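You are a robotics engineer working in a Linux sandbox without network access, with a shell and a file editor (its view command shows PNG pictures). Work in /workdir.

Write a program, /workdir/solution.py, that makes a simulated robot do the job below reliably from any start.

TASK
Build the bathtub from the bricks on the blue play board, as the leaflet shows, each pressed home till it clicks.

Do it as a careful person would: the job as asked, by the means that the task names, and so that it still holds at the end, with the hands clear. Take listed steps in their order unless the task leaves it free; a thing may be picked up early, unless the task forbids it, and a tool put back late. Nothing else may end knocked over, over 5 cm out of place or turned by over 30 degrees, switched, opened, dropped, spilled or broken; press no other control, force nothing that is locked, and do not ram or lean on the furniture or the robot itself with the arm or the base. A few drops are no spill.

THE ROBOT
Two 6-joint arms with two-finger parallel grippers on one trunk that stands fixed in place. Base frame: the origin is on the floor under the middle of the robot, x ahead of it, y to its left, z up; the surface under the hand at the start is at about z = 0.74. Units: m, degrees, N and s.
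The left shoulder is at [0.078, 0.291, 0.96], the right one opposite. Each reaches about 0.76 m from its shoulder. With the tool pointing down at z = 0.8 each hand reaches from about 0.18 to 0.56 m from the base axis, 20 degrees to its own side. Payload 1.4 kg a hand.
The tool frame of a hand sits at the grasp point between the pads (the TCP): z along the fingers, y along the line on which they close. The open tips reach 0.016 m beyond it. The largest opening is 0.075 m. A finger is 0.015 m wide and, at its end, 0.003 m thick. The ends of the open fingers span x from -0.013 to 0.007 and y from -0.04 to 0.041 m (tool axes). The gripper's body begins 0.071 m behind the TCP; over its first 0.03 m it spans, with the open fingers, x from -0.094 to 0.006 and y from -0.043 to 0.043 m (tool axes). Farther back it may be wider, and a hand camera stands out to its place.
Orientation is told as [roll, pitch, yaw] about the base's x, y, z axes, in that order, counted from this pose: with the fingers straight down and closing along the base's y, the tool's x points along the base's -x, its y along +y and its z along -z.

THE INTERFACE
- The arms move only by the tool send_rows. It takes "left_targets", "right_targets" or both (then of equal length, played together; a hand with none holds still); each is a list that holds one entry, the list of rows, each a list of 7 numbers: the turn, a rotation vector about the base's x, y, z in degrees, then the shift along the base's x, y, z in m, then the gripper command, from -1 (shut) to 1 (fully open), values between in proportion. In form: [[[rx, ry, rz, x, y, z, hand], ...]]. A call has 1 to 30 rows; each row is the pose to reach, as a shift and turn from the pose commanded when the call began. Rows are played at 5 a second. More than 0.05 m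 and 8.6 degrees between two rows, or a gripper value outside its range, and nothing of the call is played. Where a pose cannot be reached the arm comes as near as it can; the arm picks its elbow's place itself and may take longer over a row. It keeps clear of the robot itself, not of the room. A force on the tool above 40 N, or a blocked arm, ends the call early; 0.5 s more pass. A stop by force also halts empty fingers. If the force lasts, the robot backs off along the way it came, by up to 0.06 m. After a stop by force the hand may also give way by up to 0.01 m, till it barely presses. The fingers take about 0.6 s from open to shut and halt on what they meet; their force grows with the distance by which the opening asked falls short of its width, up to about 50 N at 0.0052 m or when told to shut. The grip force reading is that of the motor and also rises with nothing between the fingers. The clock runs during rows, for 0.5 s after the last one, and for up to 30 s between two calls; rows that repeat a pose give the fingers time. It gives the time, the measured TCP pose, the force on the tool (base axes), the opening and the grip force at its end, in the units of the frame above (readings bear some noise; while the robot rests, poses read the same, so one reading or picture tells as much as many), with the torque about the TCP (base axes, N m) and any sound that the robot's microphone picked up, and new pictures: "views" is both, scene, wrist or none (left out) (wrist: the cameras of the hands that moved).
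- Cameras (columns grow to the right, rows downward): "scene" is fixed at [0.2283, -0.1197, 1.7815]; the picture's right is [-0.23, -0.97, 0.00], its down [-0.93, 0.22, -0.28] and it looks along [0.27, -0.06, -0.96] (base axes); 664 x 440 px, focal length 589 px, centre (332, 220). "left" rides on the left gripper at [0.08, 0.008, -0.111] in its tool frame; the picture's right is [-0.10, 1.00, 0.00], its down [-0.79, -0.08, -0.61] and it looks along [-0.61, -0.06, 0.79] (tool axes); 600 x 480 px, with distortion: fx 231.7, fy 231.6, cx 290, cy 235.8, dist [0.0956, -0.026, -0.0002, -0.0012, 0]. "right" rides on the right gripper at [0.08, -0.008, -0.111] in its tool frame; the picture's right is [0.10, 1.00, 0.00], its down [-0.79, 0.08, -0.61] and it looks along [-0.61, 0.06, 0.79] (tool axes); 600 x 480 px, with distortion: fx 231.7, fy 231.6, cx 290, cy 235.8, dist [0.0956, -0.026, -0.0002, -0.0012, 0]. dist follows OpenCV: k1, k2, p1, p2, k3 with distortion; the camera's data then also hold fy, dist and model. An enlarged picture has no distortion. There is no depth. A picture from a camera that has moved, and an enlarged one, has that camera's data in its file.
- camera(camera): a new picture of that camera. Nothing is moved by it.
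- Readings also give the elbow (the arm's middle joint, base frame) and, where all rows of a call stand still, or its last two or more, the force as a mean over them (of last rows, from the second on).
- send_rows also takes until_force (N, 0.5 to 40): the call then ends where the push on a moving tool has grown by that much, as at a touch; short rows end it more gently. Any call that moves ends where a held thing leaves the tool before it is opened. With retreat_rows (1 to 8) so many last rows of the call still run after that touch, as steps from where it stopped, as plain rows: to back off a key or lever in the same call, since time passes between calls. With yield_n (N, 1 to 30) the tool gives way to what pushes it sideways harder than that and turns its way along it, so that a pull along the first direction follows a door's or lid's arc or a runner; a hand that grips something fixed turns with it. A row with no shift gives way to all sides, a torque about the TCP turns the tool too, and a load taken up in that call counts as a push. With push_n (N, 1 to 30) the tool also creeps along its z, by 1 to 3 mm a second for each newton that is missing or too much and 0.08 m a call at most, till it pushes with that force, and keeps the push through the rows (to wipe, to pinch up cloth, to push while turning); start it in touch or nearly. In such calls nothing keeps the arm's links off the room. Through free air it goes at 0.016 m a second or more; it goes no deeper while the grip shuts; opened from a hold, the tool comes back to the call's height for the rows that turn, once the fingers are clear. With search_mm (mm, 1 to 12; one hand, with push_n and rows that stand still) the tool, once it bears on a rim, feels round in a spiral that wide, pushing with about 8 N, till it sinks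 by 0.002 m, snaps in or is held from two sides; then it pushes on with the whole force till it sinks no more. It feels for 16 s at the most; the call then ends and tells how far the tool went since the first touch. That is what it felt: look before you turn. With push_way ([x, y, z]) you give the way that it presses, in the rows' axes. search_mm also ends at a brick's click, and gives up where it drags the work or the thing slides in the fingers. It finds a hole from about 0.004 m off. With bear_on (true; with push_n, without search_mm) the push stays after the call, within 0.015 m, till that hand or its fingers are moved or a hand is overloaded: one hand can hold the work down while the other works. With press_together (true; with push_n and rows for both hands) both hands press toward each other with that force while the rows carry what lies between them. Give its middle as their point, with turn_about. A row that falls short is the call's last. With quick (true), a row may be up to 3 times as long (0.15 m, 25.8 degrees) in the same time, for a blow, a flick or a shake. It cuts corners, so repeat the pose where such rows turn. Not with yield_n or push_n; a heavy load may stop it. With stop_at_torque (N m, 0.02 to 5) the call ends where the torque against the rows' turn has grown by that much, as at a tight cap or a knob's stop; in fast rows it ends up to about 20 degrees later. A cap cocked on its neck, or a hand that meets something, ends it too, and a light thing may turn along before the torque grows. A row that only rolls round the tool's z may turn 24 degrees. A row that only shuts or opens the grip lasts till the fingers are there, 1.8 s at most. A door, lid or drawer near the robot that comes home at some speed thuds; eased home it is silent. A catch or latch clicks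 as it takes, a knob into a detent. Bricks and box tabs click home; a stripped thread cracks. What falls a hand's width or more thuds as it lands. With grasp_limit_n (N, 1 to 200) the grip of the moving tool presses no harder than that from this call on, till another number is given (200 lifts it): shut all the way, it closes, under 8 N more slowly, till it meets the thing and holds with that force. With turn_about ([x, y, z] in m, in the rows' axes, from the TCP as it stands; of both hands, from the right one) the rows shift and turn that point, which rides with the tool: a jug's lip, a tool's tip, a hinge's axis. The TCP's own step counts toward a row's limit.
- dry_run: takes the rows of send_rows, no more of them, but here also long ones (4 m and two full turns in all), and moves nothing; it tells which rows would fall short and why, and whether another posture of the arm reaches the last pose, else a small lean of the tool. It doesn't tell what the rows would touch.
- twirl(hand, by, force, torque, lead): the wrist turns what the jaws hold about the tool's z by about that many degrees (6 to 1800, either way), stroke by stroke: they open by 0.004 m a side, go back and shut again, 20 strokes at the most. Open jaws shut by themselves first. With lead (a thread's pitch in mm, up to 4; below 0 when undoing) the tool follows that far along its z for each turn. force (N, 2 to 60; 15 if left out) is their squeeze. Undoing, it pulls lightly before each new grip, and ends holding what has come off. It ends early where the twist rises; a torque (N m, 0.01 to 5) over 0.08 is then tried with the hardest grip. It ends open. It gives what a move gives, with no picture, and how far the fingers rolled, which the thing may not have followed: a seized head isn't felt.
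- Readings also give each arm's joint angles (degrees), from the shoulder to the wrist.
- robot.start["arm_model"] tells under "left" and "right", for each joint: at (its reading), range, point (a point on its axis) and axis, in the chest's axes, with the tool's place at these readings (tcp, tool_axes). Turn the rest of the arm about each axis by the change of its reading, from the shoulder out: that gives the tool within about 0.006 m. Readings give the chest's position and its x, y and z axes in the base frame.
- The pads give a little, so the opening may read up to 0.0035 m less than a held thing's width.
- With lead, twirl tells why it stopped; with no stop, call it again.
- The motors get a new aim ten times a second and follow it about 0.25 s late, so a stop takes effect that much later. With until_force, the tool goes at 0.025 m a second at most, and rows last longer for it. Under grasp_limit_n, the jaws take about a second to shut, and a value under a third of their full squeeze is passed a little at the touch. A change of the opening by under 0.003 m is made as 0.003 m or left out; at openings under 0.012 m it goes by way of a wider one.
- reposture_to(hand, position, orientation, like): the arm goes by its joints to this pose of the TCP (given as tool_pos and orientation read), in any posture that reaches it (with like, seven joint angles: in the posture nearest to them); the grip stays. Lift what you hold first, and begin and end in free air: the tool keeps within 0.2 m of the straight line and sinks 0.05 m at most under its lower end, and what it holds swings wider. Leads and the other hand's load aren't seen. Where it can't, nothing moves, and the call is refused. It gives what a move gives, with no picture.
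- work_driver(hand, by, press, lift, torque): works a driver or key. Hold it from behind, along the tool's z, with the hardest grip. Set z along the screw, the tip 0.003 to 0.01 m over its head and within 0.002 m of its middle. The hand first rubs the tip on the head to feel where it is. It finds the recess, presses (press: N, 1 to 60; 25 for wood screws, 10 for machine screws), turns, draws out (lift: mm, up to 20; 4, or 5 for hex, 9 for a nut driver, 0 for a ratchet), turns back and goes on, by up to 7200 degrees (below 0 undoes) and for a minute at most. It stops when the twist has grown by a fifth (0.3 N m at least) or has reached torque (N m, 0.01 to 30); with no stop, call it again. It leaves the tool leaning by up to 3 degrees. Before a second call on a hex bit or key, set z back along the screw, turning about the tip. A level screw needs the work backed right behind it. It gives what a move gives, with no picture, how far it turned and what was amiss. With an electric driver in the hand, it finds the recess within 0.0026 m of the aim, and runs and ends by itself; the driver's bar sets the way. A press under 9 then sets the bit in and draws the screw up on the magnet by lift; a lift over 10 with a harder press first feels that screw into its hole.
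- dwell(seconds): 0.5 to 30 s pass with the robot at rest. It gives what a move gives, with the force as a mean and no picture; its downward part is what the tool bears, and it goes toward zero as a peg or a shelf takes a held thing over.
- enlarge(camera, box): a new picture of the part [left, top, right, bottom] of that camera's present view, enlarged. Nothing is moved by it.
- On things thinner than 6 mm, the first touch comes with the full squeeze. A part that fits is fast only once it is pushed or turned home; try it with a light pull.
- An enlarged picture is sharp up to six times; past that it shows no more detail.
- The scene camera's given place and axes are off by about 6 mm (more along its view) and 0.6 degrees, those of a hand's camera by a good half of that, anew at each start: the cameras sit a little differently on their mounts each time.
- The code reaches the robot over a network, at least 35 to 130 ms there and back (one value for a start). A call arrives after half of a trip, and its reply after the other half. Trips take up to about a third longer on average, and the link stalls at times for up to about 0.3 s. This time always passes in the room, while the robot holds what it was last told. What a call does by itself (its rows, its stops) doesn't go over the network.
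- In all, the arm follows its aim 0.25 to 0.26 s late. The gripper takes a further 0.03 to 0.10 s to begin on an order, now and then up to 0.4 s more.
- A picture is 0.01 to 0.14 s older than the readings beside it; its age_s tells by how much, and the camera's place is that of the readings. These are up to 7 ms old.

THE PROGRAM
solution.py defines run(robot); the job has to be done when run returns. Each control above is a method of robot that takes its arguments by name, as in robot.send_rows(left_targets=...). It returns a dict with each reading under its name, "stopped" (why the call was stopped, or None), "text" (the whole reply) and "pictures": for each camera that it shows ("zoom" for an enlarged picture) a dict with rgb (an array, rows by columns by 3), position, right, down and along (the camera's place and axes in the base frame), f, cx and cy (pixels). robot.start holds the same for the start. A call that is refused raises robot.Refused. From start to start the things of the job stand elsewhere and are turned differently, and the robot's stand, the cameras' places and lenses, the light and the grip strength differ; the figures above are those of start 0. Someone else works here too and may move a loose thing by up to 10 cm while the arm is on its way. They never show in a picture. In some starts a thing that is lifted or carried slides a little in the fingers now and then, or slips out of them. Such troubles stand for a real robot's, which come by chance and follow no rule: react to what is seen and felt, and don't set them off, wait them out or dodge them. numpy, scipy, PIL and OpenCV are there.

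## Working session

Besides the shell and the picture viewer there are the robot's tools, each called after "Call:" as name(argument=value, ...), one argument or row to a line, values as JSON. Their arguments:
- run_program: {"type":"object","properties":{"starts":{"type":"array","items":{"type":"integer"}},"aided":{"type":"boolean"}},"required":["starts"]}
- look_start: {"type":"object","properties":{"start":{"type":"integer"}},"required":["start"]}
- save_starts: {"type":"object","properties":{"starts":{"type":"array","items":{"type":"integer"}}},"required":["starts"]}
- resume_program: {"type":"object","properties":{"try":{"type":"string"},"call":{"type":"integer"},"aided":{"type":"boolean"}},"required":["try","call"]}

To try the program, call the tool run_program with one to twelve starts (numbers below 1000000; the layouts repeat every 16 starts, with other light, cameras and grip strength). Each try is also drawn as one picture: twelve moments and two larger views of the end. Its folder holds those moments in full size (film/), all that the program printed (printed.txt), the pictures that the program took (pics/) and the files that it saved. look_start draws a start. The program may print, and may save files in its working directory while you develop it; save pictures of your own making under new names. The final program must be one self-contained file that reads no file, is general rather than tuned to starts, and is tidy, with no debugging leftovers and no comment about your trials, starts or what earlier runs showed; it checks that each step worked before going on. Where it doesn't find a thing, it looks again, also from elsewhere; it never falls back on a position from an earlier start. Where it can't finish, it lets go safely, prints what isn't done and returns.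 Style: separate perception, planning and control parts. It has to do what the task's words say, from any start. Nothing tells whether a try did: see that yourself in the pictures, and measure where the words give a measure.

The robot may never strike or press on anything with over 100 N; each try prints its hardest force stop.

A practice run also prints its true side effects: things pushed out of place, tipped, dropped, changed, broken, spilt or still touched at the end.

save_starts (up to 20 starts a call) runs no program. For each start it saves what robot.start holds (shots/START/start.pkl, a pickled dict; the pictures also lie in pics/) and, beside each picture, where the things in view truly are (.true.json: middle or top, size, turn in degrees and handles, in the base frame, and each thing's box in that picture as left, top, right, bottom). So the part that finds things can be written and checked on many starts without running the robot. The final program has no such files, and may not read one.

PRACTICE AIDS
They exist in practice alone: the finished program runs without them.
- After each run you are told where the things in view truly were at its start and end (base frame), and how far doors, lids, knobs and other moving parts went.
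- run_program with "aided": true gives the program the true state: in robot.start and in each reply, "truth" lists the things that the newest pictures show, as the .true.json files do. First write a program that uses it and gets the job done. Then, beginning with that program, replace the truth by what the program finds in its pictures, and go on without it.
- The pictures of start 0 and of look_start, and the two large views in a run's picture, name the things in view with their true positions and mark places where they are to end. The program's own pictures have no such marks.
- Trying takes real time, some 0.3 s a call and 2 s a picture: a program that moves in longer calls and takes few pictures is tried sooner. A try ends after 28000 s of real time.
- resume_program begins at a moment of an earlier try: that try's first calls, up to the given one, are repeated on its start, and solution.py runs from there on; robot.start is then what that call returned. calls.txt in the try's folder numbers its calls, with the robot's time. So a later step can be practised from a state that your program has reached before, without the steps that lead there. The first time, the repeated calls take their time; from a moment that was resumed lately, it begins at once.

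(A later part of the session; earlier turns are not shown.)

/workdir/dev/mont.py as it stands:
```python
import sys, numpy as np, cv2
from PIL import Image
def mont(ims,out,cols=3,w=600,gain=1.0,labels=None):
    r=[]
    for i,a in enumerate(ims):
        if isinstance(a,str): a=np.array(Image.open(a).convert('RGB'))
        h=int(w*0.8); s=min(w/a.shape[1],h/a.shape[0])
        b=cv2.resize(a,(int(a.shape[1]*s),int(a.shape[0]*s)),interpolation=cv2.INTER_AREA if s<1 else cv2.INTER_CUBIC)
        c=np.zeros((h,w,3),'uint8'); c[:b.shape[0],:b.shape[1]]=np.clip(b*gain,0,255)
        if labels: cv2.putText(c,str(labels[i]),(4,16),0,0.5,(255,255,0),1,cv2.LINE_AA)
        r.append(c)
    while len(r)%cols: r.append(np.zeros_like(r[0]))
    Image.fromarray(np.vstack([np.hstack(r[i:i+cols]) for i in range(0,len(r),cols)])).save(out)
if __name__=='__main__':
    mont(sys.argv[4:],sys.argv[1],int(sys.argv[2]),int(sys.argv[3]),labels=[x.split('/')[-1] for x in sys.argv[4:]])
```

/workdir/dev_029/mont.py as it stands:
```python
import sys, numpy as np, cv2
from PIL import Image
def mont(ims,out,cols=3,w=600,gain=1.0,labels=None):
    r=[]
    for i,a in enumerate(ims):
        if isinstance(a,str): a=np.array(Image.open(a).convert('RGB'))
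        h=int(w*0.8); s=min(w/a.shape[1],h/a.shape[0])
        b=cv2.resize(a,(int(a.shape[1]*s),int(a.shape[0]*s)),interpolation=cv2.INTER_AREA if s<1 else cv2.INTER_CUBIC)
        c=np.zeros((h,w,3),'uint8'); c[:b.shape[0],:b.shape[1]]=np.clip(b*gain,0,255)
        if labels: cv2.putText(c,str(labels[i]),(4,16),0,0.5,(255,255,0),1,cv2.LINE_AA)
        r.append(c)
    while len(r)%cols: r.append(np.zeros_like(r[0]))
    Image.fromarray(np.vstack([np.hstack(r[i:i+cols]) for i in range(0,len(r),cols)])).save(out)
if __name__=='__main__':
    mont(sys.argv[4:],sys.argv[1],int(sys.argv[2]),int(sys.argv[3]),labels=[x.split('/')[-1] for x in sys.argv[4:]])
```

```bash
cd /workdir/dev; cat g5_arm.py x_dev.py mk.sh /tmp/e.py
```

```text
# =============================================================================
# Control: one arm with its gripper and its camera
# =============================================================================

FRICTION = np.array([0.24, 0.84, 0.52, 0.38, 0.4, 0.34])
STIFFNESS = np.array([80.0, 80.0, 80.0, 10.0, 10.0, 10.0])
TRIMMING = [1, 3, 4, 5]
SPRING_BACK = 2.5


class Setback(Exception):
    """A step did not go as planned, and the table has to be looked at again."""


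class Stopped(Setback):
    """The robot ended a move by itself, as it does when something holds the tool back."""


class Arm:
    """Moves by joint angles, allowing for friction and for the error of its readings."""

    def __init__(self, robot, side):
        start = robot.start
        self.robot, self.side, self.reply = robot, side, start
        self.kinematics = Kinematics(start["arm_model"][side], 1000 * np.array(start["chest position"]))
        self.commanded, self.opening = read_pose(start, side), WIDEST
        self.lens = {key: value for key, value in start["pictures"][side].items() if key != "rgb"}
        self.tool_in_camera = inverse(Picture.read(start["pictures"][side]).camera) @ self.commanded
        self.error, self.friction = np.zeros(6), FRICTION.copy()
        self.slack, self.trimmed, self.lift = np.array([0.8 * FRICTION] * 2), np.zeros(6), 1.0
        self.slack[:, 1] = 1.2, 0.7
        self.clicks, self.adrift = 0, True

    @property
    def angles(self):
        return np.delete(self.reply[self.side + "_joint angles"], 2)

    @property
    def width(self):
        return 1000 * self.reply[self.side + "_gripper_width"]

    @property
    def pose(self):
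        return self.pose_at(self.angles)

    @property
    def camera(self):
        return self.pose @ inverse(self.tool_in_camera)

    def _error_at(self, tool):
        return (self.error.reshape(2, 3) @ turn(self.kinematics.bearing(tool) * Z).T).ravel()

    def pose_at(self, angles):
        read = self.kinematics.forward(angles)
        return nudged(read, self._error_at(read))

    def angles_for(self, tool):
        return self.kinematics.solve(nudged(tool, -self._error_at(tool)))[0]

    def margin(self, tool):
        return self.kinematics.margin(nudged(tool, -self._error_at(tool)))

    def correct(self, tool):
        """Take this as the true pose of the tool."""
        read = self.kinematics.forward(self.angles)
        self.error = (difference(tool, read).reshape(2, 3) @ turn(self.kinematics.bearing(read) * Z)).ravel()

    def send(self, commands, opening=None):
        """Play joint commands, a row each, with more rows in between where a step is too long."""
        self.opening = self.opening if opening is None else min(opening, WIDEST)
        poses = [self.commanded]
        for command in commands:
            last, goal = poses[-1], self.kinematics.forward(command)
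            step = difference(goal, last)
            count = int(max(norm(step[:3]) / 48, norm(step[3:]) / 8.2)) + 1
            poses += [blend(last, goal, (i + 1) / count) for i in range(count)]
        for first in range(1, len(poses), 30):
            batch = poses[first:first + 30]
            steps = [difference(p, self.commanded) for p in batch]
            rows = [[*step[3:].tolist(), *(step[:3] / 1000).tolist(), 2 * self.opening / WIDEST - 1] for step in steps]
            self.reply = self.robot.send_rows(**{self.side + "_targets": [rows]})
            self.clicks += str(self.reply.get("heard")).count("click")
            if self.reply.get('heard') or 'held' in str(self.reply['stopped']): log('  HEARD', self.reply.get('heard'), self.reply['stopped'])
            self.commanded = batch[-1]
            if self.reply["stopped"]:
                self.commanded, self.adrift = read_pose(self.reply, self.side), True
                raise Stopped(f"the {self.side} arm {self.reply['stopped'].split(';')[0]}")

    def anchor(self):
        """Rows count from the last command, which a stop leaves unsure: give the present pose outright."""
        if self.adrift:
            here = self.reply
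            try:
                self.reply = self.robot.reposture_to(
                    hand=self.side, position=here[self.side + "_tool_pos"],
                    orientation=here[self.side + "_orientation"], like=here[self.side + "_joint angles"])
            except self.robot.Refused:
                return
            self.commanded, self.adrift = read_pose(here, self.side), False

    def follow(self, path, opening=None, free=True):
        """Run through joint angles. In free air, learn the joints' friction; else a stop just means a touch."""
        steps = np.diff([self.angles, *path], axis=0)
        commands, way = [], np.zeros(6)
        for angles, step in zip(path, steps):
            way = np.where(np.abs(step) > 0.03, np.sign(step), way)
            commands.append(angles + self.friction * way)
        if not free:
            return self.push(commands + commands[-1:], opening)
        self.send(commands + commands[-1:], opening)
        if not self.adrift and path[-1][2] > 45:
            short = np.clip(path[-1] - self.angles, -0.5, 0.5) * (np.abs(steps[-3:].sum(0)) > 0.8)
            self.friction = np.clip(self.friction + 0.2 * way * short, 0.5 * FRICTION, 2 * FRICTION)

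    def push(self, commands, opening=None):
        """Play commands against something that bears the tool; after a stop, the arm springs back a little."""
        try:
            self.send(commands, opening)
        except Stopped as e:
            log('  push stopped', str(e)[30:90])
            self.commanded = shift(0, 0, -SPRING_BACK) @ self.commanded
            self.rest(rows=1)

    def glide(self, *goals, pace=12.0, opening=None, free=True):
        """Move the tool along straight lines, by pace millimetres a row."""
        path, last = [], self.pose
        for goal in goals:
            path += [self.angles_for(p) for p in straight(last, goal, pace)]
            last = goal
        self.follow(path, opening, free)

    def rest(self, opening=None, rows=2):
        """Stop pushing, and then set the fingers."""
        self.send([self.angles] * rows, opening)

    def lower(self, goal):
        """Go down to a pose and on till something bears the tool."""
        last = np.inf
        for extra in (4, 10, 16, 22):
            self.glide(shift(0, 0, -extra) @ goal, pace=7, free=False)
            height = self.pose[2, 3]
            if height > goal[2, 3] - extra + 7 or height > last - 2.5:
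                break
            last = height
        self.rest(rows=1)

    def trim(self, point, error, again, landing):
        """Mend a small error (x, y, z, yaw) at a point by kicks that overcome the joints' friction.

        With landing, the tool hops: the shoulder lifts it a little and sets it down again.
        With again, the error is what the last trim left, and the kicks are tuned by it."""
        angles, tool = self.angles, self.pose
        local = shift(*apply(inverse(tool), point))
        effects = np.array([difference(self.pose_at(angles + step) @ local, tool @ local)[[0, 1, 2, 5]]
                            for step in np.eye(6)[TRIMMING]]).T
        change = np.zeros(6)
        change[TRIMMING] = np.linalg.solve(effects, -np.asarray(error))
        if again:
            self._tune(change, landing)
        drop, change[1] = change[1], change[1] * (not landing)
        way = np.sign(change) * (np.abs(change) > 0.05)
        self.trimmed = change * np.abs(way)
        kick = angles + way * (self.slack[(way > 0) * 1, range(6)] + np.minimum(np.abs(change), 0.6)) + self.trimmed
        hold, shoulder = angles + self.trimmed, np.eye(6)[1]
        if landing:
            up, down = -(self.friction[1] + self.lift) * shoulder, (self.friction[1] + max(drop, 0)) * shoulder
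            self.push([angles + up, kick + up, kick + up, hold + down, hold + down + 0.6 * shoulder])
        else:
            self.push([kick, kick, hold])

    def _tune(self, left, landing):
        way = np.sign(self.trimmed)
        if landing and np.abs(left - self.trimmed)[3:5].max() < 0.035:
            self.lift = min(self.lift + 0.2, 2.5)
            return
        self.lift -= 0.03 * landing
        for joint in np.flatnonzero(way):
            index = int(way[joint] > 0), joint
            self.slack[index] = np.clip(self.slack[index] + np.clip(0.6 * way[joint] * left[joint], -0.15, 0.15),
                                        0, 2.5 * FRICTION[joint])

    def press(self, point, force, righting=(0, 0, 0)):
        """Press straight down through a point for a moment, while the tool turns about it by righting."""
        angles, tool, pivot = self.angles, self.pose, shift(*point)
        change = self.angles_for(pivot @ pose(turn(righting)) @ inverse(pivot) @ tool) - self.angles_for(tool)
        change += self.friction * np.clip(change / 0.2, -1, 1) * [1, 0, 0, 0, 1, 1]
        bend = np.degrees(self.kinematics.torques(angles, point, -force * Z) / STIFFNESS)
        self.push([angles + change + share * bend for share in (0.3, 0.6, 0.85, 1, 1, 1, 0.5, 0.05)])
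        log('press', force, 'right', np.array(righting), 'dq', self.angles - angles, self.reply.get('heard'))

    def picture(self, points):
        """An enlarged picture that shows these points of the room, with the gripper masked."""
        camera = self.camera
        points = apply(inverse(camera), points)
        flat = np.clip(points[:, :2] / np.maximum(points[:, 2:], 20), -1.3, 1.3)
        square = (flat ** 2).sum(1, keepdims=True)
        k1, k2 = self.lens["dist"][:2]
        pixels = self.lens["f"] * flat * (1 + k1 * square + k2 * square ** 2) + [self.lens["cx"], self.lens["cy"]]
        size = np.array(self.robot.start["pictures"][self.side]["rgb"].shape[1::-1])
        half = np.minimum(size / 2, size / 2 * max(1 / 6, (np.ptp(pixels, axis=0) / size).max()))
        middle = np.clip((pixels.min(0) + pixels.max(0)) / 2, half, size - half)
        box = np.r_[middle - half, middle + half].round().astype(int).tolist()
        picture = Picture.read(self.robot.enlarge(camera=self.side, box=box)["pictures"]["zoom"])
        picture.camera = camera
        picture.blocked = gripper_mask(picture, self.tool_in_camera, self.width)
        return picture

    def calibrate(self):
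        """Find out how the camera sits on the gripper, from the look of the fingers."""
        shots = []
        for opening in (WIDEST, 22.0):
            self.rest(opening)
            picture = self.picture(apply(self.pose, list(product((-25, 15), (-62, 62), (-35, 25)))))
            picture.blocked[:] = 0
            shots.append((picture, self.width))
        score, tool = locate_fingers(shots, self.tool_in_camera)
        if score > 0.5:
            self.tool_in_camera = tool
        return score > 0.5

    def top_view(self):
        """The table under the camera as seen from straight above."""
        foot = self.camera[:3, 3] * [1, 1, 0] + STUD_LEVEL * Z
        frame = pose(turn(self.kinematics.bearing(self.pose) * Z), foot)
        tiles = [self.picture(apply(frame, list(product(outward, across, [0]))))
                 for outward in ((-125, 90), (80, 295)) for across in ((-185, 5), (-5, 185))]
        return top_view(tiles, self.camera)


# ---- development helpers ----
import pickle, builtins, os
np.set_printoptions(suppress=True, linewidth=220, precision=2)
_out = open('out.txt', 'a', buffering=1)
def print(*a): builtins.print(*a, file=_out)
class Rec:
    def __init__(s, robot): s.robot = robot; s.start = robot.start; s.log = []; s.Refused = robot.Refused; s.truth = robot.start.get('truth', []); s.calls = 0
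    def __getattr__(s, n):
        def f(**kw):
            r = getattr(s.robot, n)(**kw); s.calls += 1
            s.truth = r.get('truth', s.truth)
            s.log.append((n, kw, {k: v for k, v in r.items() if k not in ('pictures', 'truth')})); return r
        return f
import time, sys, traceback
log = print
T0 = time.time()
_n = [0]
def show(picture, fit, tag):
    img = picture.rgb.copy(); img[picture.blocked > 0] = img[picture.blocked > 0] * 0.7
    px = picture.project(apply(fit.place, fit.rows[:, :3]))
    for p, s in zip(px, fit.support): cv2.circle(img, tuple((np.clip(p, -99, 999) * 16).round().astype(int).tolist()), 9, (255, 255, 0) if s > .4 else (255, 0, 0), -1, cv2.LINE_AA, 4)
    _n[0] += 1; cv2.imwrite('d%03d_%s.jpg' % (_n[0], tag), img[..., ::-1]); _out.write('[%d]' % _n[0])
def keep(view, found):
    _n[0] += 1; pickle.dump(dict(rgb=view.rgb, f=view.f, centre=view.centre, camera=view.camera, blocked=view.blocked), open('v%03d.pkl' % _n[0], 'wb'))
    print('[%d] view' % _n[0], ' '.join('%s%d:%d' % (p.kind.colour[:2], len(p.kind.studs), 100 * p.evidence) for p in found))
def freeze(b, calls):
    def part(p): return dict(kind=KINDS.index(p.kind), place=p.place, evidence=p.evidence, level=p.level, view=id(p.view) if p.view is not None else None)
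    def arm(a): return {k: (v if k != 'reply' else {x: y for x, y in v.items() if x not in ('pictures', 'arm_model')}) for k, v in a.__dict__.items() if k not in ('robot', 'kinematics')}
    d = dict(arms=[arm(a) for a in b.arms], board=b.scene.board.__dict__, loose=[part(p) for p in b.scene.loose], tub=part(b.scene.tub), built=b.built,
             active=b.active.side, start=b.start0)
    pickle.dump(d, open('s%04d.pkl' % calls, 'wb'))
def thaw(robot, path):
    d = pickle.load(open(path, 'rb')); robot.start = d['start']; b = Builder(robot); b.start0 = d['start']; views = {None: None}
    for a, s in zip(b.arms, d['arms']): a.__dict__.update(s)
    b.built = d['built']; b.active = b.right if d['active'] == 'right' else b.left; b.calibrated = set(b.arms)
    def part(p): k = KINDS[p['kind']]; return Part(k, p['place'], tub_model(b.built) if k == BASE else model_of(k), p['evidence'], p['level'], False, views.setdefault(p['view'], object()))
    b.scene = Scene(Board(**d['board']), [part(p) for p in d['loose']], part(d['tub']))
    robot.calls = int(path[-8:-4]); return b
#!/bin/bash
cd /workdir/dev; cat g0_geom.py g0b_bricks.py g1_vision.py g3_survey.py g2_kin.py g4_plan.py g5_arm.py $(ls g6_*.py 2>/dev/null) "$@" > /workdir/solution.py; python -m py_compile /workdir/solution.py
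def run(robot):
    robot=Rec(robot); b=Builder(robot); b.start0=robot.start; fails=0; last=0
    try:
        b.survey(); trouble=False
        while b.built<18 and time.time()-T0<CAP and fails<4:
            try:
                if trouble: b.recover(); trouble=False
                if b.scene.tub is not None and b.seated is None: freeze(b,robot.calls)
                log('== call',robot.calls,'cpu %.0f rt %.0f'%(time.process_time(),time.time()-T0)); b.advance()
                if b.built>last:
                    last=b.built; fails=0
                    if last in (4,8,12,18) and int(os.getcwd().split('start')[-1])%3==0:
                        b.travel(b.right,lookout(b.right,heading(b.scene.tub.middle[:2]-b.right.kinematics.foot)),6); v=b.right.top_view(); keep(v,find_upright(v,last))
            except Setback as s: log('SETBACK',s,'call',robot.calls); trouble=True; fails+=1
    except Exception: log('CRASH',traceback.format_exc()[-900:])
    pickle.dump(robot.log,open('log.pkl','wb'))
CAP=5400
```

```bash
cd /workdir/runs; grep -h "^DONE" 029_*/out.txt | awk '{print $2, $4}' | sort -n | uniq -c | tr '\n' ';'; echo; grep -n -B7 -A3 "left the\|slipped" 029_start25/out.txt | cut -c1-170 | head -40; cat /tmp/p.py; cat /tmp/m.py | head -20; cat /workdir/dev/util.py
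```

```text
     11 1 1;     11 2 1;     11 3 1;     10 4 1;     10 5 1;      9 6 1;      9 7 1;      5 8 1;      5 9 1;      1 10 0;      2 10 1;      2 11 1;      2 12 1;      1 13 0;      1 13 1;      1 14 1;
219-[103]  sight blue 2x3 plate score 0.91/0.89 moved [-2.21  0.27  0.  ] yaw -0.1 E [ 0.    0.    1.1   0.42 -1.43 -0.01]
220-[104]  sight blue 2x3 plate score 0.79/0.78 moved [ 0.51 -0.34  0.  ] yaw 0.1 E [ 0.    0.    1.34  0.26 -1.29 -0.01]
221-  mouth [ 1.74 -0.15 -7.85]
222-[105]  sight blue 2x3 plate score 0.76/0.71 moved [ 0.2 -0.2  0. ] yaw -0.1 E [ 0.    0.    1.6   0.11 -1.21 -0.01]
223-  at [ 0.46 -0.31 -1.  ]
224-  shut w 8.1 of 9.3 60.2
225-SET blue 2x3 plate
226:  HEARD None stopped in row 4 (right hand): the held thing left the tool; the commanded pose is now the measured one
227:SETBACK the right arm was stopped: stopped in row 4 (right hand): the held thing left the tool; the commanded pose is now the measured one call 263
228-[106] view wh6:93 wh4:89 pu2:86 gr4:86 gr2:66
229-survey missing ['blue 2x3 plate']
230-[107] view bl6:92 wh4:90 pi4:90 bl6:86 re1:82 gr4:80
import sys,time; sys.path.insert(0,'/workdir/dev')
from util import *
use(globals(),*ALL); N=names(globals())
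class R: pass
for st in map(int,sys.argv[1:]):
    r=R(); r.start=pickle.load(open(f'shots/{st}/start.pkl','rb')); arms=[Arm(r,'right'),Arm(r,'left')]
    tr={}
    for f in glob.glob(f'shots/{st}/pics/*.true.json'):
        j=json.load(open(f)); j=j['things'] if isinstance(j,dict) else j
        for t in j: tr[t['name'],tuple(t['centre'])]=t
    sc=Scene(Board(np.array([0,437.]),np.array([0,655.]),(-680,290)))
    for t in tr.values():
        k=[v for n,v in N.items() if t['name'].startswith(n)]
        if not k: continue
        k=k[0]; c=np.array(t['centre'])*1000; P=spin(Z,t['yaw'])
        if t['tilt']>60:
            P=(P@spin(X,90)) if not k.round else spin(Y,-90)@spin(Z,-90)
            if P[0,2]>0: P=spin(Z,180)@P
        elif t['tilt']: P=spin(Y,-t['tilt'])@P
        p=Part(k,set_on(P,k,(c[0],c[1],t['foot_top_z'][0]*1000)),model_of(k))
        if k==BASE: sc.tub=p
        else: sc.loose.append(p)
    t0=time.process_time(); S=sites(arms[0],sc); out=[]
    bl=in_the_way(sc,S[0]); base=sc.tub
    def show(p,pl):
        if pl is None: return '**%s NONE**'%p.kind
        a,g,place=pl; pit=np.degrees(np.arcsin(g.hold[:3,0]@up_axis(p.place))); ro=np.degrees(np.arcsin(g.hold[:3,1]@up_axis(p.place)))
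        return '%s%d%s:%s%s p%d%s'%(p.kind.colour[:2],len(p.kind.studs),'L'*(p.tilt>60),a.side[0],'S'*g.by_studs,round(pit),' r%d'%round(ro) if abs(ro)>1 else '')
    for p in bl:
        pl=plan_ferry(arms,sc,p,parking_spots(arms[0],sc,p.middle)); out.append('!'+show(p,pl)); sc.loose.remove(p)
    out.append(show(base,plan_ferry(arms[:1],sc,base,[S[0][:3,3]],(90,-90))))
    sc.tub=Part(BASE,S[0],tub_model(18)); nd=0
    for p in list(sc.loose):
        step=[s for s in LEAFLET if s.kind==p.kind][0]
        if plan_direct(arms[0],sc,p,step): nd+=1; continue
        out.append(show(p,plan_ferry(arms,sc,p,parking_spots(arms[0],sc,p.middle))))
    print(st,'n',len(sc.loose)+len(bl),'site',S[0][:2,3],'t %.0f'%(time.process_time()-t0),'direct',nd,' '.join(out))
import sys; sys.path.insert(0,'/workdir/dev')
from util import *
use(globals(),*ALL)
class R: pass
r=R(); r.start=pickle.load(open('/workdir/shots/0/start.pkl','rb')); arm=Arm(r,'right'); print(arm.kinematics.foot)
for y in range(-480,-90,30):
    site=pose(turn(-90*Z),(490,y,BOARD))
    m=[arm.margin(shift(0,0,25)@site@s.place@building_grasps(s)[0].hold) for s in LEAFLET]
    j=[arm.angles_for(site@s.place@building_grasps(s)[0].hold)[2] for s in LEAFLET]
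    print(y,np.array(m).round().astype(int),round(min(j)))
import pickle,sys,glob,os
sys.path.insert(0,'/workdir/dev')
from mont import mont
def load(*names):
    src=''.join(open(f'/workdir/dev/{n}.py').read() for n in names)
    import types
    m=types.ModuleType('lib'); sys.modules['lib']=m
    exec(compile(src,'lib','exec'),m.__dict__); return m
import cv2,numpy as np
def draw(pic,rows,place,sup=None,img=None,s=1,col=(255,255,0)):
    img=cv2.resize(pic.rgb,None,fx=s,fy=s,interpolation=cv2.INTER_CUBIC) if img is None else img
    px=(pic.project(rows[:,:3]@place[:3,:3].T+place[:3,3])+.5)*s-.5
    for i,p in enumerate(px):
        if abs(p).max()>1e4: continue
        c=col if sup is None or sup[i]>.4 else (255,0,0)
        cv2.circle(img,tuple((p*16).round().astype(int)),10,c,-1,cv2.LINE_AA,4)
    return img
def use(g,*names):
    L=load(*names); g.update({k:v for k,v in L.__dict__.items() if not k.startswith('__')}); return L
np.set_printoptions(suppress=True,linewidth=200,precision=2)
import json
from PIL import Image
def rawpic(p):
    p=p[:-4] if p.endswith('.png') else p
    d=json.load(open(p+'.json')); d['rgb']=np.array(Image.open(p+'.png').convert('RGB')); return d
ALL=('g0_geom','g0b_bricks','g1_vision','g3_survey','g2_kin','g4_plan','g5_arm')
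def names(g): return {'green base':g['BASE'],'yellow':g['FOOT'],'white two-by-eight':g['FLOOR'],'blue two':g['WATER'],'white one-by-six':g['SIDE'],'white one-by-four':g['END'],'pink':g['BATHER'],'brown':g['TRAY'],'purple':g['SOAP'],'grey one':g['PIPE'],'red':g['HOT'],'blue round':g['COLD'],'grey two':g['SPOUT']}
```

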